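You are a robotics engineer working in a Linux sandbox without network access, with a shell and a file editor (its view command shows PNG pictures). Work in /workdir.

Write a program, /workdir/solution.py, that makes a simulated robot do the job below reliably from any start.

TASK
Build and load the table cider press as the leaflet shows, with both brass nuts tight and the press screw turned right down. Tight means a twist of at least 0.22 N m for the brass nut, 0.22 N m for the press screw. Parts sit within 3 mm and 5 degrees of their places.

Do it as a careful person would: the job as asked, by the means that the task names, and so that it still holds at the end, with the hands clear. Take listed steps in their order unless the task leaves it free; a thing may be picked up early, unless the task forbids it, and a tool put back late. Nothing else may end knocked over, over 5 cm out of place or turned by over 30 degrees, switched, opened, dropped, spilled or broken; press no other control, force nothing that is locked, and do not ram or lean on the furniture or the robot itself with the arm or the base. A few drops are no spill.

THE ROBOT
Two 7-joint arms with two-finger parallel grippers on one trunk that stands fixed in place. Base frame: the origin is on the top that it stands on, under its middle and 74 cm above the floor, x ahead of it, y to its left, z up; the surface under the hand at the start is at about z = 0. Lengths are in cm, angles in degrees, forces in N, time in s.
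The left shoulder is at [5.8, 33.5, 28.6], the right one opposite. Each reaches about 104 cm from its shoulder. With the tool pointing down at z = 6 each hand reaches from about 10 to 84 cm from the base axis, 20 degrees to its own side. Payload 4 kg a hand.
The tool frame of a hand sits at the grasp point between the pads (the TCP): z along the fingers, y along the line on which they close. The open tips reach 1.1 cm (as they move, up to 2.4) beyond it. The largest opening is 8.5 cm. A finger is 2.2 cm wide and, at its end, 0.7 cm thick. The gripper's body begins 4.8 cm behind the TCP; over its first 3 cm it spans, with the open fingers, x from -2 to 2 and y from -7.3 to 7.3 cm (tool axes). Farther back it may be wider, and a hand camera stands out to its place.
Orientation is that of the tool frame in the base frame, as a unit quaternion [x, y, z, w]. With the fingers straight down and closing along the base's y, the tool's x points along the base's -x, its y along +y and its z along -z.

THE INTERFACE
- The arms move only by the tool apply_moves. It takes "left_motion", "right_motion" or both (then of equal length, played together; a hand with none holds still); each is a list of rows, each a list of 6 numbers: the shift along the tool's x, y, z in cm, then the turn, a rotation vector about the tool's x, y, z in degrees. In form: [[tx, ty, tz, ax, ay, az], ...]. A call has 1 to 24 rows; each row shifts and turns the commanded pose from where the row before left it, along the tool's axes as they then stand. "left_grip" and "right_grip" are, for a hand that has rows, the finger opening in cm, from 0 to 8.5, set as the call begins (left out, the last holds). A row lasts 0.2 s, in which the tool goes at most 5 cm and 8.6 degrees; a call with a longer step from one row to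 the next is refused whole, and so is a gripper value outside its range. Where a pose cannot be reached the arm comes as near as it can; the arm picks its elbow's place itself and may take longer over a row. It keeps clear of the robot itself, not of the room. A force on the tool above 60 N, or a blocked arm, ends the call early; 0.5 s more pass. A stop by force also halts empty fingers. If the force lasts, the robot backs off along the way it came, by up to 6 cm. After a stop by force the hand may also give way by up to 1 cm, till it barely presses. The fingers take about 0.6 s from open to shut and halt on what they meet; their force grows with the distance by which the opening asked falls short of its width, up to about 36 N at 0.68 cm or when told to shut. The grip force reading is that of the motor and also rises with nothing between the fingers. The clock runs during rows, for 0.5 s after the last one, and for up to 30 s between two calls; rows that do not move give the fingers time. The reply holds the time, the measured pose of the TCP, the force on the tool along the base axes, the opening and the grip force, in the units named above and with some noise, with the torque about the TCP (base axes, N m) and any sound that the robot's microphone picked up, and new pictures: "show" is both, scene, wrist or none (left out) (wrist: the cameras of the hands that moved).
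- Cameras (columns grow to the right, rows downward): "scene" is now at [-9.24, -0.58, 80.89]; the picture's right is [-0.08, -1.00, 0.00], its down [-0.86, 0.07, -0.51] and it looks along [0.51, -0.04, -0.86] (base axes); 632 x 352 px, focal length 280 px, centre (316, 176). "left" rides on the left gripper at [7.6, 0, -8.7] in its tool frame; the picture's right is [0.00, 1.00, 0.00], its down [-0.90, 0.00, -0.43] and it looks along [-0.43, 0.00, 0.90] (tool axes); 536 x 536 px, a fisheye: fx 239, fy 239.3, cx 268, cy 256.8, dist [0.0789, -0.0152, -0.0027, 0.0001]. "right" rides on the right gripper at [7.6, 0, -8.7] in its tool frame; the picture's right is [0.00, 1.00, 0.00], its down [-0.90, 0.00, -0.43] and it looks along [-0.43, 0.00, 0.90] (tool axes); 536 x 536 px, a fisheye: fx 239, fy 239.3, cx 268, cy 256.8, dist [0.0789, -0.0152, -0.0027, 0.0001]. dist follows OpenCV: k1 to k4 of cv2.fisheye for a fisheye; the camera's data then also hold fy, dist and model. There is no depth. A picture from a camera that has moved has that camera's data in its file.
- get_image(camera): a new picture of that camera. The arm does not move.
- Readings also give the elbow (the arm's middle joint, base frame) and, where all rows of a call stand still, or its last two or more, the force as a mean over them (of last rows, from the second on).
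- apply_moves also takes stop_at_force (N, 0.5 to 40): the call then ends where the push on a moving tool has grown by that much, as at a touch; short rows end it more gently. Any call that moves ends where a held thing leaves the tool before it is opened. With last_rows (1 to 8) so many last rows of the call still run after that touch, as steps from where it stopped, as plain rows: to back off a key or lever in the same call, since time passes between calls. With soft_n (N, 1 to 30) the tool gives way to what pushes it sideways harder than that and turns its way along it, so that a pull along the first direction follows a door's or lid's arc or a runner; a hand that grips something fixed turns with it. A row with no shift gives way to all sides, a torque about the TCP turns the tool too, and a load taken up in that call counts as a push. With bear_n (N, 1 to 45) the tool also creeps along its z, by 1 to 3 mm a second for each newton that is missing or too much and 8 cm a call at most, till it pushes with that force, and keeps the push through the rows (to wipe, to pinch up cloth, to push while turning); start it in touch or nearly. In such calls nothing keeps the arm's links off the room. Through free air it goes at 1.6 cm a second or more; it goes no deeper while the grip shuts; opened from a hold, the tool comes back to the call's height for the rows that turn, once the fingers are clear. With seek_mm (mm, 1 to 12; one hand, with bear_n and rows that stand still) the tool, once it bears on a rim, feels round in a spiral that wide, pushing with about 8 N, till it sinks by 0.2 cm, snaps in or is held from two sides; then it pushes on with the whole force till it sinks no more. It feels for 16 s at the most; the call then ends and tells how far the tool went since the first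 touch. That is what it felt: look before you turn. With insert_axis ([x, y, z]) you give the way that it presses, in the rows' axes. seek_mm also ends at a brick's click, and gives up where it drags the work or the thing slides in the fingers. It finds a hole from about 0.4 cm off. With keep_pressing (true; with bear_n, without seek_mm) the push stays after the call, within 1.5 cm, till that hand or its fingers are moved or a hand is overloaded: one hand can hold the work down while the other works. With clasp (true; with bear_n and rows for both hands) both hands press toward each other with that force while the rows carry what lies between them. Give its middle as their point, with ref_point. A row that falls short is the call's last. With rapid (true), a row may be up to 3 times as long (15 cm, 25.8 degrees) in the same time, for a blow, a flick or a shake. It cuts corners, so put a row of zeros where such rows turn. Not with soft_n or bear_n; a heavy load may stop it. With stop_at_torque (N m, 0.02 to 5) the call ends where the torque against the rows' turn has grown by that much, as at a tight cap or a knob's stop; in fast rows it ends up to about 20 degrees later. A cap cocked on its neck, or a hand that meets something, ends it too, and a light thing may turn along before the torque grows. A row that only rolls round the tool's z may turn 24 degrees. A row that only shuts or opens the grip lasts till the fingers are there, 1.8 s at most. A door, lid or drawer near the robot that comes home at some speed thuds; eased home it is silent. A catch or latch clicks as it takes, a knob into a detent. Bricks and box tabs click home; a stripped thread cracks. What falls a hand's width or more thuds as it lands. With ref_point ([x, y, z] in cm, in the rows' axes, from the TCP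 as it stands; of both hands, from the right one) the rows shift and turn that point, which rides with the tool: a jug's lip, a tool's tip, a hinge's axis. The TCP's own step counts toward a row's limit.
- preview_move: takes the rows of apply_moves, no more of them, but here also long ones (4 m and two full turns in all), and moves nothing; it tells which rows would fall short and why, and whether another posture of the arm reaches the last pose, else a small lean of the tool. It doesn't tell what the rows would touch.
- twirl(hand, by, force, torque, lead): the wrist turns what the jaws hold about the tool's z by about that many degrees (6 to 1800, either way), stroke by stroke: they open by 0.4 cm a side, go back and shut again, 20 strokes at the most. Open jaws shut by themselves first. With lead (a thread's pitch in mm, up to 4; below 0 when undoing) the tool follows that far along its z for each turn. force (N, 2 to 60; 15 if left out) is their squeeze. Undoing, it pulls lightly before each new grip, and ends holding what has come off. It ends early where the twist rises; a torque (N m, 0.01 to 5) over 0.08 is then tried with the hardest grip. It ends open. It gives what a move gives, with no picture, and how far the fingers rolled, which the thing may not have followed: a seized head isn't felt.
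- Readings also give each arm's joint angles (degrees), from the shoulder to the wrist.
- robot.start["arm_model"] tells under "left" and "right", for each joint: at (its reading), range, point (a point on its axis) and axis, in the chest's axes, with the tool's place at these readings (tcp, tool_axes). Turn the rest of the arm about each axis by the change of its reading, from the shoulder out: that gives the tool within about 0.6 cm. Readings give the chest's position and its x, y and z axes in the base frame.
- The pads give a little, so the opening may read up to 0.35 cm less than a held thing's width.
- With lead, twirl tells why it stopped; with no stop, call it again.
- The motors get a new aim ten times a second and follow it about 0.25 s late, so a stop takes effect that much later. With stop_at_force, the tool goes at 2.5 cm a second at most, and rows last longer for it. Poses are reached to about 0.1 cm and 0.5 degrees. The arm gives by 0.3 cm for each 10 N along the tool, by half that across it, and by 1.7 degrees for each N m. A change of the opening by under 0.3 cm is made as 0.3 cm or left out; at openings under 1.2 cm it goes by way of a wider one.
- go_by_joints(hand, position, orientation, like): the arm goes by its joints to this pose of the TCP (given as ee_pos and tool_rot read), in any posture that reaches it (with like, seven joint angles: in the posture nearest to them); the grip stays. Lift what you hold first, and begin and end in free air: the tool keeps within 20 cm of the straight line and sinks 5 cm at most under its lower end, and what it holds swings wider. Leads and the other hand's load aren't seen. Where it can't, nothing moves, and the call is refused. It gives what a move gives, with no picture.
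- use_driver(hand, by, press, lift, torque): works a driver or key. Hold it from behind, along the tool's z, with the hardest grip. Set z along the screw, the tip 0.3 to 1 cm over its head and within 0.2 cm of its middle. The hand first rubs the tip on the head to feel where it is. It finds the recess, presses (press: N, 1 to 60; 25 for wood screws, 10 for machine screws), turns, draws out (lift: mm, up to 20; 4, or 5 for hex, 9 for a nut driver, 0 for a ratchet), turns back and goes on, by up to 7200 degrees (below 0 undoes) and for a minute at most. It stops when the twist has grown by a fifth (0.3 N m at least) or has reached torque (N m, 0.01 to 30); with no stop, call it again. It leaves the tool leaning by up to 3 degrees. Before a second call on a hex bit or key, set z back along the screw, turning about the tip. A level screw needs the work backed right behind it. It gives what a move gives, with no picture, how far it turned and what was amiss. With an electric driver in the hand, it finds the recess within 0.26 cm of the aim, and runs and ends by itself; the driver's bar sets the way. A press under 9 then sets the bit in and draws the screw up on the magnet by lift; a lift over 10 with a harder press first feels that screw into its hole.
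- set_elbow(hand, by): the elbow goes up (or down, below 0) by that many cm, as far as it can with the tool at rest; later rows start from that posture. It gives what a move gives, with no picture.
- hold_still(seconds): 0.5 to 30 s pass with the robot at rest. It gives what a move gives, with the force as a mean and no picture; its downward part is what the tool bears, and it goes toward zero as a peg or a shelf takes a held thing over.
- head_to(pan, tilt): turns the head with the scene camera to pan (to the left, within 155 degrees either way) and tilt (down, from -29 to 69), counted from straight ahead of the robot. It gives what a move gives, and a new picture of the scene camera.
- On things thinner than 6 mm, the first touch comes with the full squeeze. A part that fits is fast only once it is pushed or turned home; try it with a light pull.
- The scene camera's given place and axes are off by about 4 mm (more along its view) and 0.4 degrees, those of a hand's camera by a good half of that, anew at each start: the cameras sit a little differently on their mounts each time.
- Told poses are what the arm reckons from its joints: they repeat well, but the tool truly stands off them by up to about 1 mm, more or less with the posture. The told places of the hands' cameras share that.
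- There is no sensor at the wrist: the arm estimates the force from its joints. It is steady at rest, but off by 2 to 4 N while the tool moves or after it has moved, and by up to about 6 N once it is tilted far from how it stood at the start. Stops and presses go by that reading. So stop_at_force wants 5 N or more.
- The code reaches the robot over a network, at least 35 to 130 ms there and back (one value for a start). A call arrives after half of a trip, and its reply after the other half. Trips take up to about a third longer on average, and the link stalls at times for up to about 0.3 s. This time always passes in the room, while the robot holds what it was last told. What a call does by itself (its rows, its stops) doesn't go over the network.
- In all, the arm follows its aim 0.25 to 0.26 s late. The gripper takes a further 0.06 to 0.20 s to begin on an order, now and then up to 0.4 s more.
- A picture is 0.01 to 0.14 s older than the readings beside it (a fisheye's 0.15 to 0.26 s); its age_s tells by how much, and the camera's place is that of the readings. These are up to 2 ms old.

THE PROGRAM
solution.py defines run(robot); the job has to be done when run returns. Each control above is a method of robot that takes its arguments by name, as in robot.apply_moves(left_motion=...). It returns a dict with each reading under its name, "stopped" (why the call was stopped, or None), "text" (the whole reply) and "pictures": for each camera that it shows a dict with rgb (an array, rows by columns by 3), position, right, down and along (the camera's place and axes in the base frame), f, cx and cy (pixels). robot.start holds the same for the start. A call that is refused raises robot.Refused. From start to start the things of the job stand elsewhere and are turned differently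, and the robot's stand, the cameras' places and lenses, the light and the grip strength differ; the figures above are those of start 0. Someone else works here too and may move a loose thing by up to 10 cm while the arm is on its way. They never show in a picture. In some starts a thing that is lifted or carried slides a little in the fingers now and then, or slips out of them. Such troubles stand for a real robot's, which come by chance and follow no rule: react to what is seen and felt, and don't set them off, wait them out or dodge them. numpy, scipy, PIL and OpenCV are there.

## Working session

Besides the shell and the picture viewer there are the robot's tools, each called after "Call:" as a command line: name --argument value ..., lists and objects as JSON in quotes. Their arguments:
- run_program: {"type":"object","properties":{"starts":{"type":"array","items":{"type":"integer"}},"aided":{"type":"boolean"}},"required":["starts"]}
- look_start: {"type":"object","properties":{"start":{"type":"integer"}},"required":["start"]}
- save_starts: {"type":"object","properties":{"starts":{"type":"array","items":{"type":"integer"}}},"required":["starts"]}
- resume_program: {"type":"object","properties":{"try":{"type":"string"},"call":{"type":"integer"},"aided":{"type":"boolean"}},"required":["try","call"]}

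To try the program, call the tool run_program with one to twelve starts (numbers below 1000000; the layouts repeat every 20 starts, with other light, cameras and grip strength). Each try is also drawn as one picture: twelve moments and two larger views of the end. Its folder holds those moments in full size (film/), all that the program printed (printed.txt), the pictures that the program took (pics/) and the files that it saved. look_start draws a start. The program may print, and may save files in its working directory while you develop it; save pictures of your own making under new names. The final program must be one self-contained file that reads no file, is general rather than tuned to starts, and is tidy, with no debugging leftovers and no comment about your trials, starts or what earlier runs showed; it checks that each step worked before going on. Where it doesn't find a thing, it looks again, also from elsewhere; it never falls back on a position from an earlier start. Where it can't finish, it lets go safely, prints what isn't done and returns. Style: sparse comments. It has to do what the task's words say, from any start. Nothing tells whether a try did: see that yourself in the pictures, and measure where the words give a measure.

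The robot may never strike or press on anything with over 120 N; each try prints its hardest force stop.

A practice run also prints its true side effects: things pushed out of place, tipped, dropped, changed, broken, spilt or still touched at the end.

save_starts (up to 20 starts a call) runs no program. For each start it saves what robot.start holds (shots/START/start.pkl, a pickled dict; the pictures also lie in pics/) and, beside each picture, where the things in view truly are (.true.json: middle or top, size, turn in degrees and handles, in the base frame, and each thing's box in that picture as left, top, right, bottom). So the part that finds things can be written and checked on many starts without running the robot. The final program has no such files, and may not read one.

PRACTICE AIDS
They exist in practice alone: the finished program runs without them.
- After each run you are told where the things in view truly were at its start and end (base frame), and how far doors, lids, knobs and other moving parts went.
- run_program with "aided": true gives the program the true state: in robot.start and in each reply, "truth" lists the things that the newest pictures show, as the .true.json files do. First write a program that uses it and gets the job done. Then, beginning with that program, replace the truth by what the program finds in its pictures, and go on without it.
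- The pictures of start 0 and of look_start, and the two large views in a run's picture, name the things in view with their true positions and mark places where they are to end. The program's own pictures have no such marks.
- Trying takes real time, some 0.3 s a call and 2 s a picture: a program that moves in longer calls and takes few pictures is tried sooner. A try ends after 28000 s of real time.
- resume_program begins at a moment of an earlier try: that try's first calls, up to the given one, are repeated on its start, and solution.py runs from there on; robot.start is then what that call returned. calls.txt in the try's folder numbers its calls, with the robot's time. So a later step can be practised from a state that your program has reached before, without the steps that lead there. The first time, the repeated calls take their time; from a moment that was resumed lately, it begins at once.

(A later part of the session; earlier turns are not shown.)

```bash
cd /workdir; cat src/50_arm.py src/60_plan.py
```

```text
# ---------------------------------------------------------------- arms

STILL = np.zeros(6)
TOUCH = 6.5
CAMERA = np.array([7.6, 0, -8.7])


class Arm:
    """One arm with its hand. T is the tool's measured pose, and every move is reckoned from it."""

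    def __init__(self, robot, side):
        self.robot, self.side, self.reading = robot, side, robot.start
        self.mount, self.load, self.width = np.zeros(6), None, 0
        model = robot.start['arm_model'][side]
        points = np.vstack([model['point'], model['tcp']]) + robot.start['chest position']
        axes, links = np.array(model['axis']), np.diff(points[[1, 3, 5, 7]], axis=0)
        self.shoulder = np.r_[points[0, :2], points[1, 2]]
        self.upper, self.fore, self.hand = length(links)
        self.sense = np.sign(axes[6] @ links[2])
        self.park = self.upright(self.shoulder + [24, 20 * np.sign(self.shoulder[1]), 9], 0)

    @property
    def T(self):
        turn = Rotation.from_quat(self.reading[self.side + '_tool_rot']).as_rotvec(degrees=True)
        return pose(self.reading[self.side + '_ee_pos'], turn)

    @property
    def opening(self):
        return self.reading[self.side + '_opening']

    @property
    def roll(self):
        return self.sense * self.reading[self.side + '_joint angles'][6]

    @property
    def holding(self):
        return self.load is not None and self.opening > self.width - 0.55

    def posture(self, T):
        """Joint angles with the elbow on top, and how far (cm) the pose lies inside the arm's reach."""
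        z = axis(T, 2)
        span = at(T) - self.hand * z - self.shoulder
        far, out = length(span), heading(bearing(span))
        reach = np.clip(far, self.upper - self.fore + 0.1, self.upper + self.fore - 0.1)
        bend = np.arccos((reach ** 2 - self.upper ** 2 - self.fore ** 2) / (2 * self.upper * self.fore))
        rise = np.radians(angle_between(span, UP)) - np.arcsin(self.fore * np.sin(bend) / reach)
        fore = np.sin(rise + bend)[..., None] * out + np.cos(rise + bend)[..., None] * UP
        hinge, wrist = np.cross(UP, out), unit(np.cross(fore, z))

        def round_about(a, b, c):
            return np.degrees(np.arctan2((np.cross(a, b) * c).sum(-1), (a * b).sum(-1)))

        q = np.stack([bearing(span), np.degrees(rise), 0 * far, np.degrees(bend), round_about(hinge, wrist, fore),
                      angle_between(fore, z), round_about(-wrist, axis(T, 1), z)], -1)
        by_mast = self.shoulder + out * np.clip(-out @ self.shoulder, 0, length(span * FLAT))[..., None]
        room = np.min([far - 25.5, self.upper + self.fore - 1.2 - far, length(span * FLAT) - 12,
                       (112 - q[..., 5]) / 4, (q[..., 5] - 10) / 4, (135 - abs(q[..., 4])) / 4,
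                       (125 - abs(q[..., 0])) / 4, length(by_mast * FLAT) - 9.5], 0)
        return q, room

    def effort(self, T, rise=0):
        """What it costs to work at these poses and so far above them, and the last joint's angle there."""
        (q, room), (higher, room_above) = self.posture(T), self.posture(raised(T, rise))
        room, roll = np.minimum(room, room_above), np.maximum(abs(q[..., 6]), abs(higher[..., 6]))
        tilt = 180 - lean(T)
        cost = 0.04 * tilt + 0.3 * (4 - room).clip(0) + 0.03 * (roll - 125).clip(0)
        return np.where((room > 0) & (roll < 155) & (tilt < 56), cost, np.inf), q[..., 6]

    def upright(self, place, roll):
        """The tool pointing down at a place, with the last joint at an angle."""
        return down(place, self.posture(down(place, 0))[0][6] - roll)

    def inward(self, T):
        """The level direction in which the wrist comes to the middle of its reach."""
        span = (at(T) - self.hand * axis(T, 2) - self.shoulder) * FLAT
        return unit(span) * np.sign(42 - length(span))[..., None]

    def sweep(self, places, goal):
        """Poses along a line of places; the tool turns between the second and the last but one of them, the
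        way round that keeps the last joint off its stops."""
        start = self.T
        leans = [swing(-UP, axis(T, 2)) for T in (start, goal)]
        yaws = [bearing(axis(turned(T, -s), 0)) for T, s in zip((start, goal), leans)]
        q0, q1 = self.posture(start)[0], self.posture(goal)[0]
        q0[6] = self.roll + wrap(q0[6] - self.roll)
        expected = (q1 - q0)[0] - (q1 - q0)[6]
        yaw = expected + wrap(yaws[1] - yaws[0] - expected)
        places = np.array(places)
        gaps = length(np.diff(places, axis=0))
        share = np.r_[0, gaps[1:-1] + 1e-3, 0]
        share /= share.sum()
        cost = np.maximum(gaps, share * (abs(yaw) + length(leans[1] - leans[0])) / 4) + 1e-6
        knots = np.r_[0, np.cumsum(cost)]
        s = np.unique(np.r_[np.linspace(0, knots[-1], int(knots[-1] / 1.5) + 2), knots])
        part = np.interp(s, knots, np.r_[0, np.cumsum(share)])
        line = np.stack([np.interp(s, knots, c) for c in places.T], -1)
        path = turned(down(line, yaws[0] + part * yaw), leans[0] + part[:, None] * (leans[1] - leans[0]))
        rolls = np.unwrap(np.r_[q0[6], self.posture(path)[0][:, 6]], period=360)[1:]
        limit = max(160, abs(rolls[0]))
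        return path @ spin(rolls.clip(-limit, limit) - rolls)

    def call(self, control, **options):
        self.reading = getattr(self.robot, control)(**options)
        if self.load and not self.holding:
            raise Trouble(f'the {self.load.shape.name} slipped out', self.load.middle)
        return self.reading['stopped']

    def send(self, rows, grip=None, **options):
        options[self.side + '_motion'] = np.array(rows, float).tolist()
        if grip is not None:
            options[self.side + '_grip'] = float(np.clip(grip, 0, 8.5))
        return self.call('apply_moves', **options)

    def follow(self, path, step, grip=None, **options):
        """Runs along the poses, slower at the ends and round corners. Tells why, if it was stopped on the way."""
        steps = inverse(path[:-1]) @ path[1:]
        turns, shifts = turn_of(steps), length(at(steps))
        spans = np.maximum(shifts / step, length(turns) / 8.2) + 1e-9
        knots = np.r_[0, np.cumsum(spans)]
        if step > 1:
            ways, kept = np.diff(at(path), axis=0), shifts > 0.01
            bends = knots[1:][kept][:-1][angle_between(ways[kept][:-1], ways[kept][1:]) > 30]
            away = abs(knots[1:] - spans / 2 - np.r_[0, bends, knots[-1]][:, None]).min(0)
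            knots = np.r_[0, np.cumsum(spans / np.minimum(0.3 + 0.6 * away, 1))]
        s = np.linspace(0, knots[-1], int(knots[-1]) + 2)
        i = np.minimum(np.searchsorted(knots, s, 'right') - 1, len(steps) - 1)
        part = ((s - knots[i]) / (knots[i + 1] - knots[i]))[:, None]
        poses = path[i] @ pose(at(steps)[i] * part, turns[i] * part)
        steps = inverse(poses[:-1]) @ poses[1:]
        rows = np.hstack([at(steps), turn_of(steps)])
        for done in range(0, len(rows), 24):
            stopped = self.send(rows[done:done + 24], grip, **options)
            if stopped:
                return stopped
        return None

    def line(self, goal, step=3, **options):
        return self.follow(between(self.T, goal), step, **options)

    def feel(self, goal, step):
        """Goes to the goal unless something is in the way; a stop counts once it comes twice at one place."""
        for _ in range(4):
            before = at(self.T)
            if not self.line(goal, step, stop_at_force=TOUCH):
                return True
            if length(at(self.T) - before) < 0.12 or length(at(self.T) - at(goal)) < 0.3:
                break
            step = min(step, 0.2)
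        return False

    def off(self, goal):
        error = inverse(goal) @ self.T
        return max(length(at(error)), length(turn_of(error)) / 5)

    def grip(self, opening):
        self.send([STILL], opening)

    def look(self):
        self.send([STILL] * 2, show='wrist')
        return View(self.reading['pictures'][self.side], self.mount, self.T, self.opening)

    def mind_elbow(self):
        q = self.posture(self.T)[0]
        wanted = self.shoulder + self.upper * axis(spin(q[0]) @ pitch(q[1]), 2)
        if length(wanted - self.reading[self.side + '_elbow']) > 7:
            self.call('set_elbow', hand=self.side, by=20)

    def spheres(self, opening):
        """The hand and what it holds."""
        hand = hand_spheres(opening, min(opening, self.opening))
        if not self.load:
            return hand
        return np.vstack([hand, np.insert(carry(self.load.local, self.load.shape.hull), 3, 0, 1)])


# ---------------------------------------------------------------- planning

PITCHES = np.array([0, 12, -12, 24, -24, 36, -36, 45, -45, 52, -52])
RISES = np.array([0, 0.2, 0.4, 0.6, 0.8, 1.1, 1.6, 2.3, 3.2, 4.3, 5.5, 7, 9, 11, 13])
HOVER = 5
IDLE_ARM = Obstacle([Drum(9, -3, 50)])
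Plan = collections.namedtuple('Plan', 'cost arm grasp seat')


class Seat(Thing):
    """A pose that a part is to take, in the press or on a free spot."""

    def __init__(self, shape, T, on=None, entry=0, drop=0.2, cost=0):
        super().__init__(shape, T, on=on)
        self.entry, self.drop, self.cost = entry, drop, cost
        self.above = 11.5 if shape is STAVE and on else entry + 3.5


class Grasp:
    """A thing's pose in the tool frame, and the width between the jaws."""

    def __init__(self, thing, hold, width, cost=0):
        self.thing, self.hold, self.width, self.cost = thing, hold, width, cost

    def tool(self, T=None):
        return (self.thing.T if T is None else T) @ inverse(self.hold)


def tightness(gaps, radii):
    cost = 0.3 * (1 - gaps / (0.8 + 0.5 * radii)).clip(0) ** 2
    return np.where(gaps > 0.1 * radii, cost, np.inf).sum(-1)


class Planner:
    def __init__(self, world, arms):
        self.world, self.arms = world, arms
        self.unseen, self.failed = [Thing(Obstacle([Block(400, 400, 0, 26)]), pose())], []

    def obstacles(self, arm, *but):
        idle = [Thing(IDLE_ARM, pose(at(other.park))) for other in self.arms if other is not arm]
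        return Solids(self.world.without(arm.load, *but) + idle + self.unseen, bulk=True)

    def seats(self, step):
        """The places of a step that are still open, in every turn that the part may have. The staves next to
        the posts come first, as the fingers have room there only while the neighbours are missing."""
        anchor, base = self.world.all(step.on)[0], self.world.all(BASE)[0]
        filled = [thing.middle for thing in self.world.seated(step.shape)]
        seats = [Seat(step.shape, T @ turn, anchor, step.entry, step.drop)
                 for T in step.places for turn in alike(step.shape, step.turns)]
        seats = [seat for seat in seats if all(length(seat.middle - place) > 2.5 for place in filled)]
        return [seat for seat in seats if abs((seat.middle - at(base.T)) @ axis(base.T, 1)) < 2] or seats

    def spots(self, thing, stood):
        """Roomy places on the mat where a thing can be set down: upright, or as it stood, or as it is held."""
        shape, mat = thing.shape, self.world.all(MAT)[0]
        places = carry(mat.T, mesh(range(-42, 43, 3), range(-12, 13, 3), [MAT_TOP]))
        others = Solids(self.world.without(thing, mat, *self.world.all(TABLE)), bulk=True)
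        room = others.distance(places + UP / 2, 25) - shape.size
        costs = np.where(room > 1, 0.4 * (8 - room).clip(0) + 0.02 * length(places - thing.middle), np.inf)
        ways = [(T, 0, 0.2) for T in alike(shape, 1) if shape is not SCREW]
        ways += [(stood, 16, 0.2)] * bool(lean(stood) > 45)
        ways += [(down((0, 0, 0), 0) @ thing.local, 40, 2.3)] * isinstance(thing.on, Arm)
        seats = [Seat(shape, stood, entry=4, drop=1.1)] * bool(shape is SCREW and lean(stood) < 45)
        for _ in range(6):
            best = costs.argmin()
            for (T, cost, drop), yaw in itertools.product(ways, range(0, 360, 30)):
                hull = carry(spin(yaw) @ T, shape.hull)
                foot = (hull.min(0) + hull.max(0)) / 2 * FLAT + hull.min(0) * UP
                seats.append(Seat(shape, moved(spin(yaw) @ T, places[best] - foot), drop=drop, cost=cost + costs[best]))
            costs[length(places - places[best]) < 7] = np.inf
        return seats

    def grasps(self, thing):
        """Ways to take a thing. Staves that lie come before those that stand, as they need more room in the ring."""
        later = 8 * (thing.shape is STAVE and abs(thing.T[2, 2]) > 0.7)
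        for point, angle, width, bite, cost in thing.shape.grips:
            site, across = carry(thing.T, point[None])[0], thing.T[:3, :3] @ heading(angle)
            for y in [across, -across] * bool(abs(across[2]) < 0.3):
                frame, z, tip = pose(site), unit(y * y[2] - UP), finger_tip(width)
                frame[:3, :3] = np.column_stack([np.cross(y, z), y, z])
                tools = frame @ pitch(PITCHES) @ pose((bite - tip) * UP)
                corners = carry(tools, mesh((-1.15, 1.15), (-width / 2 - 1.2, width / 2 + 1.2), [tip]))
                lifts = (self.world.floor(corners) + 0.13 - corners[..., 2]).max(-1).clip(0)
                for tool in raised(tools, lifts)[corners[..., 2].min(-1) + lifts < site[2] - 0.15]:
                    hold = inverse(tool) @ thing.T
                    unseen = carry(hold, thing.shape.middle[None])[0, 0] < -1.5
                    tried = sum(length(at(T) - at(tool)) < 1 and length(turn_of(inverse(T) @ tool)) < 20
                                for T in self.failed)
                    yield Grasp(thing, hold, width, cost + 3 * abs(y[2]) + 1.5 * unseen + 3 * tried + later)

    def jaws(self, grasp, T, around, drop=0, slack=0):
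        """The cost, the opening and the height at which the hand best comes to or leaves a thing at a pose."""
        line, itself = raised(grasp.tool(T), RISES), Solids([Thing(grasp.thing.shape, T)], bulk=True)
        shut = around.gaps(line, hand_spheres(grasp.width, grasp.width))
        choices = [(np.inf, grasp.width + 0.9, 0)]
        for gap, cost in (1.8, 0), (0.9, 0.6):
            hand = hand_spheres(grasp.width + gap, grasp.width)
            if itself.gaps(line, hand).min() > 0 and choices[-1][0] > cost:
                gaps = np.minimum.accumulate(np.minimum(shut, around.gaps(line, hand))[::-1])[::-1]
                costs = (cost + tightness(gaps + slack, hand[:, 3]) + 1.5 * RISES)[RISES <= drop]
                choices.append((costs.min(), grasp.width + gap, RISES[costs.argmin()]))
        return min(choices)

    def best(self, grasps, seats, arms, working):
        """The cheapest way to bring one of the things to one of the seats, or None."""
        if not grasps or not seats:
            return None
        holds = np.array([inverse(grasp.hold) for grasp in grasps])
        starts, ends = np.array([grasp.thing.T for grasp in grasps]) @ holds, np.array([seat.T for seat in seats])
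        i, j = np.nonzero(axis(holds, 2) @ ends[:, 2, :3].T < -0.55)
        basic = np.array([grasp.cost + 6 * (grasp.thing.trust < SURE) for grasp in grasps])[i] + \
            np.array([seat.cost for seat in seats])[j]
        costs = []
        for arm in arms:
            (taking, roll), (leaving, last) = arm.effort(starts, HOVER), arm.effort(ends[j] @ holds[i], seats[0].above)
            taking = np.zeros(1) if arm.load else taking + 0.003 * abs(roll - arm.roll)
            costs.append(basic + taking[i] + leaving + 0.003 * abs(last - roll[i]) + (arm is not working))
        around = functools.lru_cache(None)(self.obstacles)

        @functools.lru_cache(None)
        def take(arm, grasp):
            return 0 if arm.load else self.jaws(grasp, grasp.thing.T, around(arm, grasp.thing))[0]

        best, costs = Plan(np.inf, None, None, None), np.array(costs)
        for a, k in zip(*np.unravel_index(np.argsort(costs, None), costs.shape)):
            cost, arm, grasp, seat = costs[a, k], arms[a], grasps[i[k]], seats[j[k]]
            if cost >= best.cost - 0.3:
                break
            cost += take(arm, grasp)
            if cost < best.cost - 0.3:
                cost += self.jaws(grasp, seat.T, around(arm, grasp.thing), seat.drop)[0]
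                if cost < best.cost:
                    best = Plan(cost, arm, grasp, seat)
        return best if best.arm else None

    def fetch(self, step, things, arms, working):
        """A plan that seats one of the things or, failing that, sets one down where it is easier to take."""
        plan = self.best([grasp for thing in things for grasp in self.grasps(thing)], self.seats(step), arms, working)
        if plan and plan.grasp.thing.trust >= SURE:
            return plan
        detours = [self.detour(step, thing, arms, working) for thing in things if thing.trust >= SURE or not plan]
        return min(filter(None, detours), key=first, default=plan)

    def detour(self, step, thing, arms, working):
        """A plan that sets the thing down, if possible on a spot from which it can be seated."""
        grasps, stood, spots, plans = list(self.grasps(thing)), thing.T, self.spots(thing, thing.T), []
        while len(plans) < 10 and (plan := self.best(grasps, spots, arms, working)):
            thing.T = plan.seat.T
            onward = self.best(list(self.grasps(thing)), self.seats(step), self.arms, plan.arm)
            thing.T = stood
            if onward:
                return plan
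            plans.append(plan._replace(cost=plan.cost + 20))
            for spot in spots:
                spot.cost += 3 * (length(turn_of(inverse(spot.T) @ plan.seat.T)) < 45) + 20 * (spot is plan.seat)
        return plans[0] if plans else None

    def vantage(self, arm, poses, costs):
        """The cheapest of the poses that is free and in reach, and its cost."""
        effort, roll = arm.effort(poses)
        costs, around = costs + effort + 0.004 * abs(roll - arm.roll), self.obstacles(arm)
        for i in np.argsort(costs)[:np.isfinite(costs).sum()]:
            if around.gaps(poses[i], arm.spheres(8.5)).min() > 2:
                return poses[i], costs[i]
        return None, np.inf

    def outlook(self, arm, place, height):
        """A pose from which the hand's camera looks down on a place."""
        yaw, tilt, back, rise = mesh(range(0, 360, 30), (0, 15, 30), (0, 6, 12, 18, 26, 34), (0, 5, 10, 16)).T
        eyes = place * FLAT + np.outer(height + rise, UP) + np.outer(back, arm.inward(down(place, 0)))
        poses = down(eyes, yaw) @ pitch(tilt) @ pose(-CAMERA)
        return self.vantage(arm, poses, 0.15 * (back + rise) + 0.04 * angle_between(place - eyes, axis(poses, 2)))

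    def peek(self, arm, grasp):
        """A pose on the way down to a grasp that clears all loose things and gives a view of the thing."""
        tool, place = grasp.tool(), grasp.thing.middle
        rise, back, pull = mesh((4, 7, 10, 14, 19, 25), (7, 3, 0, -4), (0, 6, 12)).T
        shifts = np.outer(rise, UP) - np.outer(back, unit(axis(tool, 0) * FLAT)) + np.outer(pull, arm.inward(tool))
        poses = moved(tool, shifts + HOVER * UP)
        aside = angle_between(place - at(poses @ pose(CAMERA)), axis(tool, 2))
        costs = np.where(aside < 33, 0.1 * (rise + pull - back) + 0.5 * (15.5 - at(poses)[:, 2]).clip(0), np.inf)
        return min(self.vantage(arm, poses, costs - 100), self.outlook(arm, place, 28), key=operator.itemgetter(1))[0]

    def route(self, arm, goal, opening):
        """Up, across and down again, as low as keeps clear of everything."""
        ends, spheres, around = np.array([arm.T, goal]), arm.spheres(opening), self.obstacles(arm)
        hang = (at(ends)[:, 2:] - carry(ends, spheres[:, :3])[..., 2] + spheres[:, 3]).max()
        near = np.minimum(around.gaps(ends, spheres).min(-1) - 0.2, 0.05)
        across = np.diff(at(ends), axis=0)[0] * FLAT
        heights = [0] * bool(length(across) < 13) + [13.5, 17, 20.5, 24, 29, 34]
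        best = -1, None
        for height, bow in sorted(mesh(heights, (0, 10, -10, 20, -20)).tolist(), key=lambda c: c[0] + 0.6 * abs(c[1])):
            tops = []
            for end in ends:
                top = raised(end, max(height + hang, at(ends)[:, 2].max() * (height == 0), at(end)[2]) - at(end)[2])
                pulled = moved(top, np.outer(range(0, 30, 2), arm.inward(top)))
                tops.append(at(pulled[np.argmax(arm.posture(pulled)[1] > min(0.3, arm.posture(end)[1] - 0.01))]))
            middle = (tops[0] + tops[1]) / 2 + bow * unit(np.cross(UP, across))
            path = arm.sweep([at(ends[0]), tops[0], middle, tops[1], at(goal)], goal)
            spare = (arm.posture(path)[1] + 0.7 - min(0, arm.posture(ends[0])[1])).min()
            if spare > best[0]:
                away = length((at(path) - at(ends)[:, None]) * FLAT)
                turn = length(turn_of(inverse(ends)[:, None] @ path))
                margin = np.minimum((near[:, None] + 0.4 * away + 0.04 * turn).min(0), 2)
                spare = min(spare, (around.gaps(path, spheres).min(-1) - margin).min())
                if spare >= 0:
                    return path
                best = max(best, (spare, path), key=first)
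        if best[1] is None:
            raise Trouble('no free way for the hand')
        return best[1]
```

```bash
cd /workdir; cat src/70_job.py; cat debug.py
```

```text
# ---------------------------------------------------------------- the job

CLOSE = (6, 4, 3, 2, 1.5, 1)


class Job:
    def __init__(self, robot):
        self.robot, self.arms = robot, [Arm(robot, side) for side in ('right', 'left')]
        self.world = World([arm.shoulder for arm in self.arms])
        self.planner = Planner(self.world, self.arms)
        self.arm, self.stood, self.unsure, self.tight = self.arms[1], None, [], []

    def build(self):
        self.insist(self.survey)
        for step in STEPS:
            while self.planner.seats(step):
                self.insist(self.bring, step)
            for thing in self.world.seated(step.shape) * (step.shape in THREADS):
                self.insist(self.tighten, thing)

    def insist(self, action, *what):
        for tries_left in range(9, -1, -1):
            try:
                self.recover()
                return action(*what)
            except (Trouble, self.robot.Refused) as trouble:
                if not tries_left:
                    raise
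                print('Trying again:', trouble)
                if getattr(trouble, 'place', None) is not None:
                    self.unsure.append(trouble.place)

    def recover(self):
        """Frees the hand and looks at the places where something went wrong."""
        arm = self.arm
        if arm.load and not arm.holding:
            self.world.things.remove(arm.load)
            arm.load = None
        if arm.load:
            held = Grasp(arm.load, arm.load.local, arm.width)
            plan = self.planner.best([held], self.planner.spots(arm.load, self.stood), [arm], arm)
            if not plan:
                raise Trouble(f'no room to set the {arm.load.shape.name} down')
            self.place(plan.seat)
        while self.unsure:
            place = self.unsure[0] * FLAT
            views = self.look_over(place + 9 * heading(np.arange(4) * 90 + self.arm.roll), 31)
            self.world.review(views, (place[:2], 22))
            self.unsure = [other for other in self.unsure if length(other * FLAT - place) > 8]

    def finish(self):
        arm = self.arm
        try:
            self.unsure = []
            self.insist(self.use, None)
        except (Trouble, self.robot.Refused):
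            arm.load = None
            arm.feel(moved(arm.T, -UP * (at(arm.T)[2] - 3)), 0.3)
            arm.grip(arm.opening + 2)
            arm.line(raised(arm.T, 15))
        for step in STEPS:
            parts = self.world.seated(step.shape)
            if len(parts) < step.shape.count:
                print(f'Not done: {step.shape.name}, {len(parts)} of {step.shape.count} in place')
            elif step.shape in THREADS and any(part not in self.tight for part in parts):
                print(f'Not done: {step.shape.name} not tight')

    # ------------------------------------------------------------ getting about

    def use(self, arm):
        for other in sorted(self.arms, key=lambda other: other is not self.arm):
            if other is not arm and other.off(other.park) > 5:
                self.arm = other
                self.travel(other.park)
        self.arm = arm or self.arm

    def travel(self, goal, opening=None):
        arm = self.arm
        path = self.planner.route(arm, goal, max(opening or 0, arm.opening))
        if arm.follow(path, 3.3 if arm.load else 4.5, opening):
            raise Trouble('the hand met something on its way', at(arm.T))
        arm.mind_elbow()
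        if arm.off(goal) > 0.8 and (arm.line(goal, 2) or arm.off(goal) > 0.8):
            self.planner.failed.append(goal)
            raise Trouble('the hand falls short of a pose')

    def look_from(self, goal, opening=None):
        self.travel(goal, opening)
        return self.arm.look()

    def look_over(self, places, height):
        views, arms = [], sorted(self.arms, key=lambda arm: arm is not self.arm)
        costs = np.array([[self.planner.outlook(arm, place, height)[1] for arm in arms] for place in places]) + [0, 1]
        for i, arm in enumerate(arms):
            own = list(places[(costs.argmin(1) == i) & np.isfinite(costs[:, i])])
            while own:
                self.use(arm)
                own.sort(key=lambda place: -length(place - at(arm.T)))
                views.append(self.look_from(self.planner.outlook(arm, own.pop(), height)[0]))
        return views

    # ------------------------------------------------------------ finding things

    def survey(self):
        world = self.world
        world.things = [thing for thing in world.things if thing.shape in (TABLE, MAST, COLUMN)]
        early = [View(picture) for picture in self.robot.start['pictures'].values()]
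        if self.arm.reading is self.robot.start:
            world.find(BASE, early, WORKSPACE)
        if not world.all(BASE):
            world.find(BASE, self.look_over(mesh((30, 48, 66), (-24, 0, 24), [0]), 40), WORKSPACE)
        if not world.all(BASE):
            raise Trouble('the press base is not to be seen')
        *others, base = sorted(world.all(BASE), key=trust)
        world.things = world.without(*others)
        views = [view for arm in self.arms for view in self.calibrate(arm, base)]
        world.find_mat(views + early, WORKSPACE)
        places = np.vstack([mesh((-38, -21, 21, 38), (-9, 9), [0]), mesh((-10, 10), [21], [0])])
        views += self.look_over(carry(world.all(MAT)[0].T, places), 38)
        world.find_mat(views, WORKSPACE)
        world.fence_leaflet(views, WORKSPACE)
        for shape in RING, HOOP, BAG, PLATE, BEAM, RACK, STAVE, HOLDER, NUT, WASHER, SCREW:
            world.find(shape, views, WORKSPACE)
        self.planner.unseen = []

    def calibrate(self, arm, base):
        """Views of the base from three sides tell how the hand's camera sits on its mount."""
        self.use(arm)
        rolls = np.array([120, 0, -120]) * (1 if arm.roll > 0 else -1)
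        views = [self.look_from(arm.upright(at(base.T) * FLAT + 30 * UP, roll) @ pose((-2, 0, 0))) for roll in rolls]
        search(base, views, [], [1.2, 1.2, 0, 0, 0, 4], tries=300)
        fit(base, views, [], [1, 1, 0, 0, 0, 3], reaches=(5, 5, 4, 3, 2, 1.5, 1), calibrate=True)
        base.trust = proof(base, views, []) or 0
        if base.trust < SURE:
            raise Trouble('the press base is not where it seemed to be')
        return views

    def seek(self, shape):
        """Looks for missing parts over all of the mat and round it, from other places each time."""
        shift = np.random.default_rng(round(self.arm.reading['time'])).uniform(-6, 6, 3) * FLAT
        places = mesh(range(-45, 46, 18), (-18, 0, 18), [0]) + shift
        self.world.review(self.look_over(carry(self.world.all(MAT)[0].T, places), 30), WORKSPACE)
        if not self.world.loose(shape):
            raise Trouble(f'a {shape.name} is not to be found')

    def confirm(self, thing, views):
        """Makes sure of the pose of a thing that is to be taken, and of what stands close to it."""
        world, place = self.world, thing.middle
        score = world.refit(thing, views, CLOSE) or 0
        if score < SURE or thing.trust < SURE or not thing.flat:
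            other = Thing(thing.shape, thing.T, trust=0)
            world.things.remove(thing)
            if world.locate(other, views, askew=True) > score + 0.03:
                thing.T, thing.flat, score = other.T, other.flat, other.trust
            world.things.append(thing)
        if score < LIKELY:
            world.things.remove(thing)
            raise Trouble(f'the {thing.shape.name} is not where it was', place)
        thing.trust = max(thing.trust, score)
        for other in [other for shape in (STAVE, BAG, SCREW) for other in world.loose(shape) if other is not thing]:
            if other.trust >= SURE and length(other.middle - place) < 14:
                score = world.refit(other, views)
                if score is not None and score < 0.15:
                    world.things.remove(other)
                    raise Trouble(f'a {other.shape.name} has moved', other.middle)

    # ------------------------------------------------------------ moving parts

    def bring(self, step):
        for _ in range(3):
            if all(thing.trust < LIKELY for thing in self.world.loose(step.shape)):
                self.seek(step.shape)
            plan = self.planner.fetch(step, self.world.loose(step.shape), self.arms, self.arm)
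            if not plan:
                self.seek(step.shape)
                raise Trouble(f'no way to take the {step.shape.name}')
            seat = self.pick(step, plan)
            self.place(seat)
            if seat.on:
                return
        raise Trouble(f'the {step.shape.name} cannot be held in a way that fits')

    def approach(self, step, plan):
        """Brings the open hand over the part, and plans again with what it sees there."""
        arm, thing, planner, views = plan.arm, plan.grasp.thing, self.planner, []
        self.use(arm)
        above = planner.peek(arm, plan.grasp)
        if above is not None:
            views.append(self.look_from(above))
            self.confirm(thing, views)
            plan = planner.fetch(step, [thing], [arm], arm)
            if not plan:
                raise Trouble(f'the {thing.shape.name} is hard to get at', thing.middle)
        opening = planner.jaws(plan.grasp, thing.T, planner.obstacles(arm, thing))[1]
        views.append(self.look_from(raised(plan.grasp.tool(), HOVER), opening))
        self.confirm(thing, views)
        if np.isinf(planner.jaws(plan.grasp, thing.T, planner.obstacles(arm, thing), slack=0.15)[0]):
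            raise Trouble(f'no room for the fingers at the {thing.shape.name}')
        return plan

    def pick(self, step, plan):
        """Takes the part, and tells which seat the grasp is meant for."""
        arm, thing = plan.arm, plan.grasp.thing
        try:
            plan = self.approach(step, plan)
            goal, opening = plan.grasp.tool(), arm.opening
            if arm.feel(raised(goal, 1.2), 0.5):
                arm.feel(goal, 0.3)
            if arm.off(goal) > 0.35:
                raise Trouble(f'the fingers do not get down to the {thing.shape.name}', thing.middle)
            arm.grip(0)
            if abs(arm.opening - plan.grasp.width) > 0.45:
                arm.grip(opening)
                self.world.ghosts += [(thing.shape, thing.middle)] * (thing.trust < SURE)
                self.world.things.remove(thing)
                raise Trouble(f'the jaws miss the {thing.shape.name}', thing.middle)
        except Trouble:
            self.planner.failed.append(plan.grasp.tool())
            thing.trust *= 0.75
            raise
        error = inverse(arm.T) @ goal
        self.stood, arm.load, arm.width = thing.T, thing, plan.grasp.width
        thing.on, thing.trust, thing.flat = arm, 1, False
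        thing.local = pose(at(error) * [1, 0, 1], turn_of(error) * [0, 1, 0]) @ plan.grasp.hold
        arm.line(raised(arm.T, 4.5), 1.5)
        return plan.seat

    def check_hold(self, view, shaken):
        """The hold is taken to be as it was, unless the picture clearly shows that the part has slid or turned."""
        arm, load = self.arm, self.arm.load
        others, pivot = self.world.without(load), arm.T @ pose((finger_tip(arm.width) - 0.8) * UP)

        def merit(T):
            guess = Thing(load.shape, T)
            fit(guess, [view], others, [0.08, 0.05, 0.08, 0.3, 0.5, 0.3], pivot, CLOSE[2:])
            return proof(guess, [view], others) or 0

        then, across = -load.T[:3, :3] @ self.stood[2, :3], axis(arm.T, 1)
        ways = np.linspace(-UP, then, 1 + int(angle_between(-UP, then) / 20))
        ways = unit(ways - np.outer(ways @ across, across))
        slid = [moved(load.T, way * slide) for way in ways for slide in (0.3, 0.55, 0.8, 1.1)]
        guesses = [(max(merit(load.T), 0.25) + 0.2, load.T)] + [(merit(T), T) for T in slid]
        for swing_by in (12, 50) * bool(shaken or max(guesses, key=first)[0] < 0.5):
            guess = Thing(load.shape, load.T)
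            search(guess, [view], others, [0.5, 0.05, 0.8, 2, swing_by, 2], pivot, 1500)
            fit(guess, [view], others, [0.1, 0.05, 0.1, 1, 2, 1], pivot)
            guesses.append((merit(guess.T) - 0.1, guess.T))
        load.T = max(guesses, key=first)[1]

    def sight(self, seat, shaken=False):
        """Finds, in one picture, how the part sits in the fingers and where its seat is."""
        view = self.arm.look()
        self.check_hold(view, shaken)
        if seat.on:
            before, others = seat.on.T, self.world.without(seat.on)
            fit(seat.on, [view], others, [0.15, 0.15, 0, 0, 0, 1], reaches=CLOSE[1:])
            found = proof(seat.on, [view], others)
            if found is not None and found < 0.2:
                seat.on.T = before
                raise Trouble('the press is not where it was', seat.middle)

    def place(self, seat):
        arm, thing = self.arm, self.arm.load

        def goal(rise):
            return raised(seat.T @ inverse(thing.local), rise)

        def height():
            return (thing.middle - seat.middle)[2]

        self.travel(goal(seat.above))
        for attempt in range(4):
            self.sight(seat, attempt > 0)
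            held = Grasp(thing, thing.local, arm.width)
            cost, opening, drop = self.planner.jaws(held, seat.T, self.planner.obstacles(arm), seat.drop, 0.25)
            if np.isinf(cost + arm.effort(goal(0))[0]):
                raise Trouble(f'the {thing.shape.name} has shifted in the fingers')
            if attempt == 0:
                arm.line(goal(height()), 2)
                if arm.feel(goal(seat.entry + 1), 0.5):
                    self.sight(seat)
            for rise in seat.entry + np.array([0.6, 0.3]):
                if height() > rise + 0.1:
                    arm.feel(goal(rise), 0.3)
            arm.feel(goal(drop or -0.15), 0.25)
            if attempt and seat.entry and height() > drop + 0.3:
                arm.send([STILL] * 4, bear_n=8, seek_mm=5, insert_axis=(-arm.T[2, :3]).tolist())
                arm.feel(raised(arm.T, (drop or -0.15) - height()), 0.25)
            if height() < drop + 0.3 or not seat.entry or attempt and height() < 0.6 * seat.entry:
                return self.release(seat, opening)
            if height() > seat.entry - 0.3:
                thing.T = raised(thing.T, seat.entry - height())
            arm.line(raised(arm.T, seat.entry + 0.9 - height()), 1)
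        raise Trouble(f'the {thing.shape.name} does not go in', seat.middle)

    def release(self, seat, opening):
        """Lets go, and checks that the part has stayed at its seat."""
        arm, thing, world = self.arm, self.arm.load, self.world
        arm.load = None
        thing.attach(seat.on)
        thing.T, thing.flat = seat.T, True
        arm.grip(opening)
        arm.line(raised(arm.T, HOVER), 2)
        views, others = [arm.look()], world.without(thing)
        for second in False, True:
            if second:
                views += self.look_over(thing.middle * FLAT + 7 * heading(np.array([45, 225])), at(seat.T)[2] + 24)
            seen = Thing(thing.shape, seat.T)
            fit(seen, views, others, [0.15, 0.15, 0.15 if second else 0.02, 1.5, 1.5, 3], seat.T, CLOSE[1:])
            miss = inverse(seat.T) @ seen.T
            if (proof(seen, views, others) or 0) > LIKELY and length(at(miss)) < 0.25 and lean(miss) < 4:
                thing.T = seen.T if thing.shape is STAVE else turned(moved(seat.T, (seen.middle - seat.middle) * FLAT),
                                                                     turn_of(seen.T @ inverse(seat.T)) * UP)
                return
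        world.things.remove(thing)
        thing.attach(None)
        if world.locate(thing, views, askew=True) > LIKELY:
            world.things.append(thing)
        raise Trouble(f'the {thing.shape.name} is not in its place', None if thing in world.things else seat.middle)

    # ------------------------------------------------------------ threads

    def tighten(self, thing):
        lead, home = THREADS[thing.shape]
        point, _, width, bite, _ = thing.shape.grips[0]
        world, base = self.world, self.world.all(BASE)[0]

        def over(arm, roll, rise):
            return arm.upright(at(thing.T) + (point[2] + finger_tip(width) - bite + rise) * UP, roll)

        def measure(rolls):
            views, before = [self.look_from(over(arm, roll, 4), width + 1.8) for roll in rolls], thing.T
            if world.track(thing, views, [0.8, 0.8, 1, 0, 0, 30]) < LIKELY:
                thing.T = before
                raise Trouble(f'the {thing.shape.name} is not to be seen', thing.middle)
            seen = thing.T
            world.refit(base, views, CLOSE)
            thing.T = seen

        arm = min(self.arms, key=lambda arm: arm.effort(over(arm, 0, 0), HOVER)[0] + (arm is not self.arm))
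        self.use(arm)
        measure((90, -90))
        goal = over(arm, -90, 0)
        goal = turned(goal, UP * wrap(bearing(axis(thing.T, 0)) - bearing(axis(goal, 0)), 60))
        arm.line(raised(goal, 2.5), 2)
        try:
            if not (arm.feel(raised(goal, 1), 0.4) and arm.feel(goal, 0.25)):
                raise Trouble(f'the fingers do not get down to the {thing.shape.name}')
            stops = []
            while len(stops) < 7 and sum(map(bool, stops)) < 2:
                stops.append(arm.call('twirl', hand=arm.side, by=720, lead=lead, torque=TORQUE) or '')
        finally:
            arm.grip(width + 1.8)
            arm.line(raised(arm.T, 4), 2)
        measure((-90, 90))
        if 'torque asked for' not in stops[-1] or (at(thing.T) - at(base.T))[2] > home + 0.3:
            raise Trouble(f'the {thing.shape.name} is not down and tight')
        self.tight.append(thing)


def run(robot):
    job = Job(robot)
    try:
        job.build()
    except (Trouble, robot.Refused) as trouble:
        print('Stopping:', trouble)
    job.finish()


# ======== dev only
import pickle, time, os, traceback
np.set_printoptions(precision=2, suppress=True, linewidth=220)
NAMES = {s.name: s for s in FIXTURES + PARTS + (MAT,)}
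OBST = dict(table=TABLE, mast=MAST, column=COLUMN, stick=STICK)
class Dev: n = 0; t = 0; job = None; truth = None; pics = 0
def log(*a):
    with open('log.txt', 'a') as f: print(f'[{Dev.n} {Dev.t:.0f}]', *[round(float(x), 2) if isinstance(x, (float, np.floating)) else x for x in a], file=f)
def state(job):
    W = job.world; L = []
    for t in W.things:
        n = t.shape.name if isinstance(t.shape, Shape) else ([k for k, v in OBST.items() if v is t.shape] or [t.shape.bulk])[0]
        L.append((n, t.local, t.flat, t.trust, None if not t.on else t.on.side if isinstance(t.on, Arm) else W.things.index(t.on) if t.on in W.things else None))
    return dict(things=L, mounts=[a.mount.copy() for a in job.arms], arm=job.arm.side, width=job.arm.width, stood=job.stood, tight=[W.things.index(t) for t in job.tight])
def unstate(job, S):
    W = job.world; W.things = []
    for n, T, fl, tr, on in S['things']:
        if isinstance(n, str): sh = NAMES.get(n) or OBST[n]
        else: sh = Obstacle([Block(.1, .1, -1, 0)]); sh.bulk = n
        W.things.append(Thing(sh, T, fl, tr))
    A = {a.side: a for a in job.arms}
    for t, row in zip(W.things, S['things']):
        if isinstance(row[4], str): t.on = A[row[4]]; t.on.load = t; t.on.width = S['width']
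        elif row[4] is not None: t.on = W.things[row[4]]
    for a, m in zip(job.arms, S['mounts']): a.mount[:] = m
    job.arm = A[S['arm']]; job.stood = S['stood']; job.tight = [W.things[i] for i in S['tight']]; job.planner.unseen = []
def true_near(thing):
    tr = Dev.truth
    if not tr: return ''
    if isinstance(tr, dict): tr = tr.get('things') or [t for v in tr.values() for t in (v['things'] if isinstance(v, dict) else v)]
    c = [t for t in tr if thing.shape.name.split()[-1] in t['name']]
    if not c: return ''
    t = min(c, key=lambda t: length(thing.middle - t['centre']))
    return f"err {(thing.middle - t['centre']).round(2)} lean {float(lean(thing.T)):.1f}/{t.get('tilt')}"
class Spy:
    def __init__(s, r): s.r = r; s.start = r.start; s.Refused = r.Refused
    def __getattr__(s, name):
        def f(**k):
            out = getattr(s.r, name)(**k); Dev.n += 1; Dev.t = out.get('time', Dev.t)
            side = k.get('hand') or ('left' if 'left_motion' in k else 'right')
            if out.get('pictures'): Dev.truth = out.get('truth'); Dev.pics += 1
            extra = [x for x in out['text'].split('\n') if x and not x.startswith(('left_', 'right_', 'time', 'chest', 'head', 'hardest', 'stops so', 'stopped')) and 'joints allow' not in x and 'picture' not in x and 'age_s' not in x]
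            if out['stopped'] or extra or name != 'apply_moves' or 'bear_n' in k:
                log('   call', name, {a: b for a, b in k.items() if 'motion' not in a and a not in ('hand', 'insert_axis')}, np.array(out[side + '_ee_pos']), 'F', out[side + '_ft_force'], 'T', out[side + '_ft_torque'], 'o', out[side + '_opening'], 'j7', out[side + '_joint angles'][6], (out['stopped'] or '')[:(70 if name == 'apply_moves' else 300)], [e[:200] for e in extra])
            return out
        return f
def wrap_method(cls, name, before=None, after=None):
    old = getattr(cls, name)
    def new(self, *a, **k):
        b = before(self, *a, **k) if before else None
        r = old(self, *a, **k)
        if after: after(self, r, b, *a, **k)
        return r
    setattr(cls, name, new)
_proof = proof
def proof(thing, views, others, new=False):
    r = _proof(thing, views, others, new); Dev.proofs.append((thing.shape.name[-5:], None if r is None else round(float(r), 2))); return r
Dev.proofs = []
def clear(*a, **k): Dev.proofs = []
def checkpoint(job, *a):
    pickle.dump(state(job), open(f'state{Dev.n}.pkl', 'wb'))
def vec(T): return np.r_[at(T), turn_of(T)]
wrap_method(Job, 'bring', lambda j, step: (checkpoint(j), log('BRING', step.shape.name)))
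wrap_method(Job, 'tighten', lambda j, t: (checkpoint(j), clear(), log('TIGHTEN', t.shape.name, vec(t.T))), lambda j, r, b, t: log('tight', vec(t.T), Dev.proofs))
wrap_method(World, 'track', lambda w, t, v, s: t.T, lambda w, r, b, t, v, s: log(' track', t.shape.name, vec(t.T), 'moved', at(t.T) - at(b), 'score', r, 'base', vec(w.all(BASE)[0].T)))
wrap_method(Job, 'survey', None, lambda j, r, b: log('SURVEY', [a.mount for a in j.arms], 'missing', [s.name for s in j.world.missing(FIXTURES + PARTS)], *[f'\n      {t.shape.name} {t.middle.round(1)} {t.trust:.2f} {"" if t.flat else round(float(lean(t.T)))}' for t in j.world.things if isinstance(t.shape, Shape)]))
wrap_method(World, 'review', None, lambda w, r, b, views, region: log('REVIEW', region, 'missing', [s.name for s in w.missing(FIXTURES + PARTS)], *[f'{t.shape.name} {t.middle.round(1)} {t.trust:.2f} {"" if t.flat else round(float(lean(t.T)))};' for t in w.things if isinstance(t.shape, Shape) and not t.on and t.shape in PARTS]))
wrap_method(Planner, 'fetch', None, lambda p, r, b, *a: log(' plan', *([] if not r else [r.arm.side, r.cost, r.grasp.thing.middle, 'w', r.grasp.width, 'tilt', 180 - lean(r.grasp.tool()), 180 - lean(r.grasp.tool(r.seat.T)), 'to', r.seat.middle, '' if r.seat.on else 'SPOT'])))
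wrap_method(Job, 'confirm', lambda j, t, v: (clear(), t.middle)[1], lambda j, r, b, t, v: log(' confirm', t.middle - b, Dev.proofs, true_near(t)))
wrap_method(Job, 'pick', None, lambda j, r, b, *a: (log(' picked', j.arm.opening), checkpoint(j)))
wrap_method(Job, 'sight', lambda j, s, *a: (clear(), j.arm.load.local, s.T)[1:], lambda j, r, b, s, *a: log(' sight hold', vec(j.arm.load.local @ inverse(b[0]))[3:], at(j.arm.load.local) - at(b[0]), 'seat', at(s.T) - at(b[1]), [p[1] for p in Dev.proofs], true_near(j.arm.load)))
wrap_method(Job, 'release', lambda j, s, o: (clear(), log(' release at', j.arm.load.middle - s.middle, 'F', j.arm.reading[j.arm.side + '_ft_force']), j.arm.load)[2], lambda j, r, b, s, o: log(' seated', b.middle - s.middle, Dev.proofs, true_near(b)))
_print = print
def print(*a, **k):
    if 'file' in k: return _print(*a, **k)
    log('PRINT', *a, Dev.proofs[-6:]); _print(*a)
def run(robot):
    job = Dev.job = Job(Spy(robot)); t0 = time.time()
    if RESUME:
        unstate(job, pickle.load(open(RESUME, 'rb'))); job.survey = lambda: None; Dev.n = int(RESUME.split('state')[-1][:-4])
    try:
        if 'experiment' in globals(): return experiment(job)
        job.build()
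    except (Trouble, robot.Refused) as trouble:
        print('Stopping:', trouble)
    except Exception:
        print(traceback.format_exc()); return
    job.finish(); checkpoint(job); log('END real', time.time() - t0, 'pics', Dev.pics)
```

```bash
cd /workdir; cat mock.py dev.py rp.py ed.py
```

```text
# ideal robot on a surveyed world: tests planner and job logic
from dev import *
import sys,dev
class Mock:
    class Refused(Exception): pass
    def __init__(s,start):
        s.start=start; s.r=dict(start); s.t=0; s.job=None; s.calls=0; s.worst=(9,None)
    def apply_moves(s,**k):
        side='left' if 'left_motion' in k else 'right'; a=[x for x in s.job.arms if x.side==side][0]; T=a.T; r=dict(s.r); s.calls+=1
        rows=np.array(k[side+'_motion']); assert 1<=len(rows)<=24; roll=a.roll
        for row in rows:
            assert length(row[:3])<=5 and (length(row[3:])<=8.6 or (abs(row[:5]).max()==0 and abs(row[5])<=24)),row
            T=T@pose(row[:3],row[3:]); s.t+=max(.2,length(row[:3])/2.5 if 'stop_at_force' in k else 0)
            q,room=a.posture(T); roll+=wrap(q[6]-roll)
            if room<-1 or abs(roll)>175: print('   REACH',side,at(T),room,roll)
        s.t+=.6
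        r[side+'_ee_pos']=at(T); r[side+'_tool_rot']=Rotation.from_matrix(T[:3,:3]).as_quat(); q[6]=roll*a.sense; r[side+'_joint angles']=q
        qq=q; r[side+'_elbow']=a.shoulder+a.upper*axis(spin(qq[0])@pitch(qq[1]),2)
        if side+'_grip' in k: r[side+'_opening']=k[side+'_grip'] or s.width; s.t+=.5*(len(rows)==1)
        r['stopped']=None; r['time']=s.t; r['text']=''; s.r=r; return r
    def twirl(s,**k): return s.r
    def set_elbow(s,**k): return s.r
def test(k,verbose):
    W,V,S,T,C=restore(k); W.add_stick(); rb=Mock(S['start']); job=Job(rb); rb.job=job; job.world=job.planner.world=W; job.planner.unseen=[]
    for t in W.things:
        if t.trust<SURE and t.shape is not STAVE: t.trust=.5
    Arm.look=lambda s:s.send([STILL]*2); job.survey=lambda:None; job.confirm=lambda *a:None; job.sight=lambda seat,s=0:job.arm.look()
    def release(seat,opening):
        a=job.arm; t=a.load; a.load=None; t.attach(seat.on); t.T=seat.T; t.flat=True; a.grip(opening); a.line(raised(a.T,HOVER),2); a.look()
    job.release=release; job.tighten=lambda t:job.tight.append(t)
    def seek(shape): raise Trouble('seek '+shape.name)
    job.seek=seek; W.review=lambda *a:None
    f=job.planner.fetch; log=[]
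    def fetch(step,things,arms,w):
        t=time.time(); p=f(step,things,arms,w); t=time.time()-t
        if p:
            rb.width=p.grasp.width
            if len(arms)==2:
                m=f"{step.shape.name[-5:]} {p.arm.side[0]} c{p.cost:.1f} w{p.grasp.width} tilt {180-lean(p.grasp.tool()):.0f}>{180-lean(p.grasp.tool(p.seat.T)):.0f} {'' if p.seat.on else 'SPOT'} t{t:.1f}"
                if verbose or p.cost>11+8*(step.shape is STAVE) or not p.seat.on or t>4: print('  ',m,p.grasp.thing.middle.round())
        return p
    job.planner.fetch=fetch
    ro=job.planner.route
    def route(arm,goal,op):
        p=ro(arm,goal,op); g=job.planner.obstacles(arm).gaps(p,arm.spheres(op)).min(-1)
        if g.min()<min(g[0],g[-1],1)-.3: print('   route gap',round(g.min(),2),round(g[0],2),round(g[-1],2),at(p[0]).round(),at(goal).round())
        return p
    job.planner.route=route
    t0=time.time(); print(k)
    try: job.build()
    except Trouble as e: print('STOP',e)
    job.finish(); print('   sim',round(rb.t),'cpu',round(time.time()-t0),'calls',rb.calls)
if __name__=='__main__':
    for k in sys.argv[1:]:
        if k!='q': test(int(k),len(sys.argv)==2)
import glob,pickle,time,os
src=''.join(open(f).read() for f in sorted(glob.glob('/workdir/src/*.py')))
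exec(compile(src,'/tmp/src_all.py','exec')); open('/tmp/src_all.py','w').write(src)
from util import load,save,grid
np.set_printoptions(precision=2,suppress=True,linewidth=200)
def survey(k):
    S=load(glob.glob(f'/workdir/runs/0*_start{k}/survey.pkl')[0]); M={'left':np.zeros(6),'right':np.zeros(6)}
    V=[View(v[1],M[v[0]],v[2],v[3]) for v in S['views']]; T=S['start']['truth']
    w=[t for t in T if t['name']=='washer'][0]['centre']
    return S,V,M,T,np.array([w[0]+17.68,w[1]-41.68,1.2])
def overlay(view,things,k=3,crop=None,mask=False):
    im=view.rgb.copy()
    if mask: im[view.clear==0]+=(0,0,70)
    im=cv2.resize(im.clip(0,255).astype('u1'),None,fx=k,fy=k,interpolation=cv2.INTER_CUBIC); so=Solids(things)
    for t in things:
        if not hasattr(t.shape,'edges') or t.shape is MAT: continue
        for u in view.open_edges(t,so)[1]: cv2.circle(im,(int(round((u[0]+.5)*k-.5)),int(round((u[1]+.5)*k-.5))),1,(0,255,0),-1)
    if crop is not None:
        c=(view.project(np.array(crop[0],float))*k).astype(int); h=crop[1]//2; im=np.pad(im,((2000,2000),(2000,2000),(0,0)))[c[1]-h+2000:c[1]+h+2000,c[0]-h+2000:c[0]+h+2000]
    return im
def restore(k):
    M0,L=pickle.load(open(f'/tmp/w{k}.pkl','rb')); S,V,M,T,C=survey(k)
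    for s in M: M[s][:]=M0[s]
    W=World([np.array([5.8,33.5,28.6]),np.array([5.8,-33.5,28.6])]); names={s.name:s for s in FIXTURES+PARTS+(MAT,)}
    for n,Tm,fl,tr in L:
        if isinstance(n,str): t=Thing(names[n],Tm)
        else: o=Obstacle([Block(.1,.1,-1,0)]); o.bulk=n; t=Thing(o,Tm)
        t.flat=fl; t.trust=tr; W.things.append(t)
    return W,V,S,T,C
# offline replay helpers for dev runs
from dev import *
import json
from PIL import Image
RESUME=''
_d=open('/workdir/debug.py').read(); exec(_d[:_d.index('def true_near')].replace("def log(","def _log("))
_S=survey(20)[0]['start']
class _R: start=_S; Refused=Exception
def camtool(p):
    u,_,v=np.linalg.svd(np.column_stack([p[k] for k in ('right','down','along')])); T=np.eye(4); T[:3,:3]=u@v; T[:3,3]=p['position']; return T
_a=Arm(_R,'left'); CAM=inverse(_a.T)@camtool(_S['pictures']['left'])
def pics(run):
    out=[]
    for f in sorted(glob.glob(f'/workdir/runs/{run}/pics/*.json')):
        if 'true' in f or 'scene' in f: continue
        p=json.load(open(f)); p['file']=f[:-5]; p['side']=f[:-5].split('_')[-1]; p['n']=int(os.path.basename(f).split('_')[0]); p['tool']=camtool(p)@inverse(CAM); out.append(p)
    return sorted(out,key=lambda p:p['n'])
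def setup(run,n):
    job=Job(_R); unstate(job,load(f'/workdir/runs/{run}/state{n}.pkl')); return job
def view_of(job,p,opening):
    a=[x for x in job.arms if x.side==p['side']][0]; r=dict(a.reading); r[a.side+'_ee_pos']=at(p['tool']); r[a.side+'_tool_rot']=Rotation.from_matrix(p['tool'][:3,:3]).as_quat(); r[a.side+'_opening']=opening; a.reading=r
    q=dict(p); q['rgb']=np.array(Image.open(p['file']+'.png').convert('RGB'))
    for k in ('position','right','down','along'): q[k]=np.array(q[k])
    return View(q,a.mount,p['tool'],opening)
def sub(f,a,b,n=1):
    f='/workdir/'+f; s=open(f).read(); assert a in s,(f,a); open(f,'w').write(s.replace(a,b) if n==0 else s.replace(a,b,n))
def between(f,a,b,new):
    f='/workdir/'+f; s=open(f).read(); i=s.index(a); j=s.index(b,i); open(f,'w').write(s[:i]+new+s[j:])
GEO,SH,KIT,VIS,WORLD,ARM,PLAN,JOB=['src/'+n+'.py' for n in '10_geometry 20_shapes 25_kit 30_vision 40_world 50_arm 60_plan 70_job'.split()]
```

```bash
cd /workdir; export OMP_NUM_THREADS=1; (timeout 500 python3 mock.py 25 > /tmp/m25.txt 2>&1 &); timeout 500 python3 mock.py 27 > /tmp/m27.txt 2>&1; sleep 5; cat /tmp/m25.txt /tmp/m27.txt
```

```text
27
    ring r c2.7 w2.39 tilt 0>0  t0.5 [ 57. -28.   2.]
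   stave r c8.3 w3 tilt 0>0  t0.1 [22. 23.  6.]
   stave r c8.8 w3 tilt 0>0  t0.2 [21. 13.  6.]
   stave r c8.2 w0.92 tilt 0>0  t0.2 [28. 27.  6.]
   stave r c8.2 w3 tilt 0>0  t0.2 [31. 19.  6.]
   stave r c8.3 w0.92 tilt 0>0  t0.2 [28.  3.  6.]
   stave r c8.7 w0.92 tilt 0>0  t0.2 [15. 18.  6.]
   stave r c9.3 w0.92 tilt 12>12  t0.2 [18. 25.  6.]
   stave r c9.6 w0.92 tilt 12>12  t0.2 [ 9. 14.  6.]
   stave l c13.9 w0.92 tilt 36>36  t0.5 [18. 32.  6.]
   stave r c41.3 w3 tilt 24>24 SPOT t5.3 [ 18. -12.   0.]
   stave r c8.0 w3 tilt 45>45  t0.3 [ 59. -21.   2.]
    hoop r c4.2 w1.76 tilt 24>30  t1.4 [ 86. -27.   2.]
   p bag r c0.3 w2.09 tilt 0>0  t0.0 [ 68. -13.   5.]
   plate r c1.2 w4.12 tilt 0>10  t0.0 [ 73. -46.   3.]
Trying again: no free way for the hand
   plate r c0.3 w4.12 tilt 0>0  t0.0 [ 74. -36.   3.]
   beam r c4.4 w3.4 tilt 0>0  t0.1 [55.  4.  2.]
   asher r c2.4 w2.6 tilt 0>0  t2.4 [21. 29.  2.]
   asher r c2.9 w2.6 tilt 0>0  t1.1 [25. 34.  2.]
   s nut r c1.2 w2.93 tilt 0>0  t0.1 [35. 21.  2.]
Trying again: seek brass nut
Trying again: seek brass nut
Trying again: seek brass nut
Trying again: seek brass nut
Trying again: seek brass nut
Trying again: seek brass nut
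Trying again: seek brass nut
Trying again: seek brass nut
Trying again: seek brass nut
STOP seek brass nut
Not done: brass nut, 1 of 2 in place
Not done: press screw, 0 of 1 in place
   sim 696 cpu 35 calls 394
```

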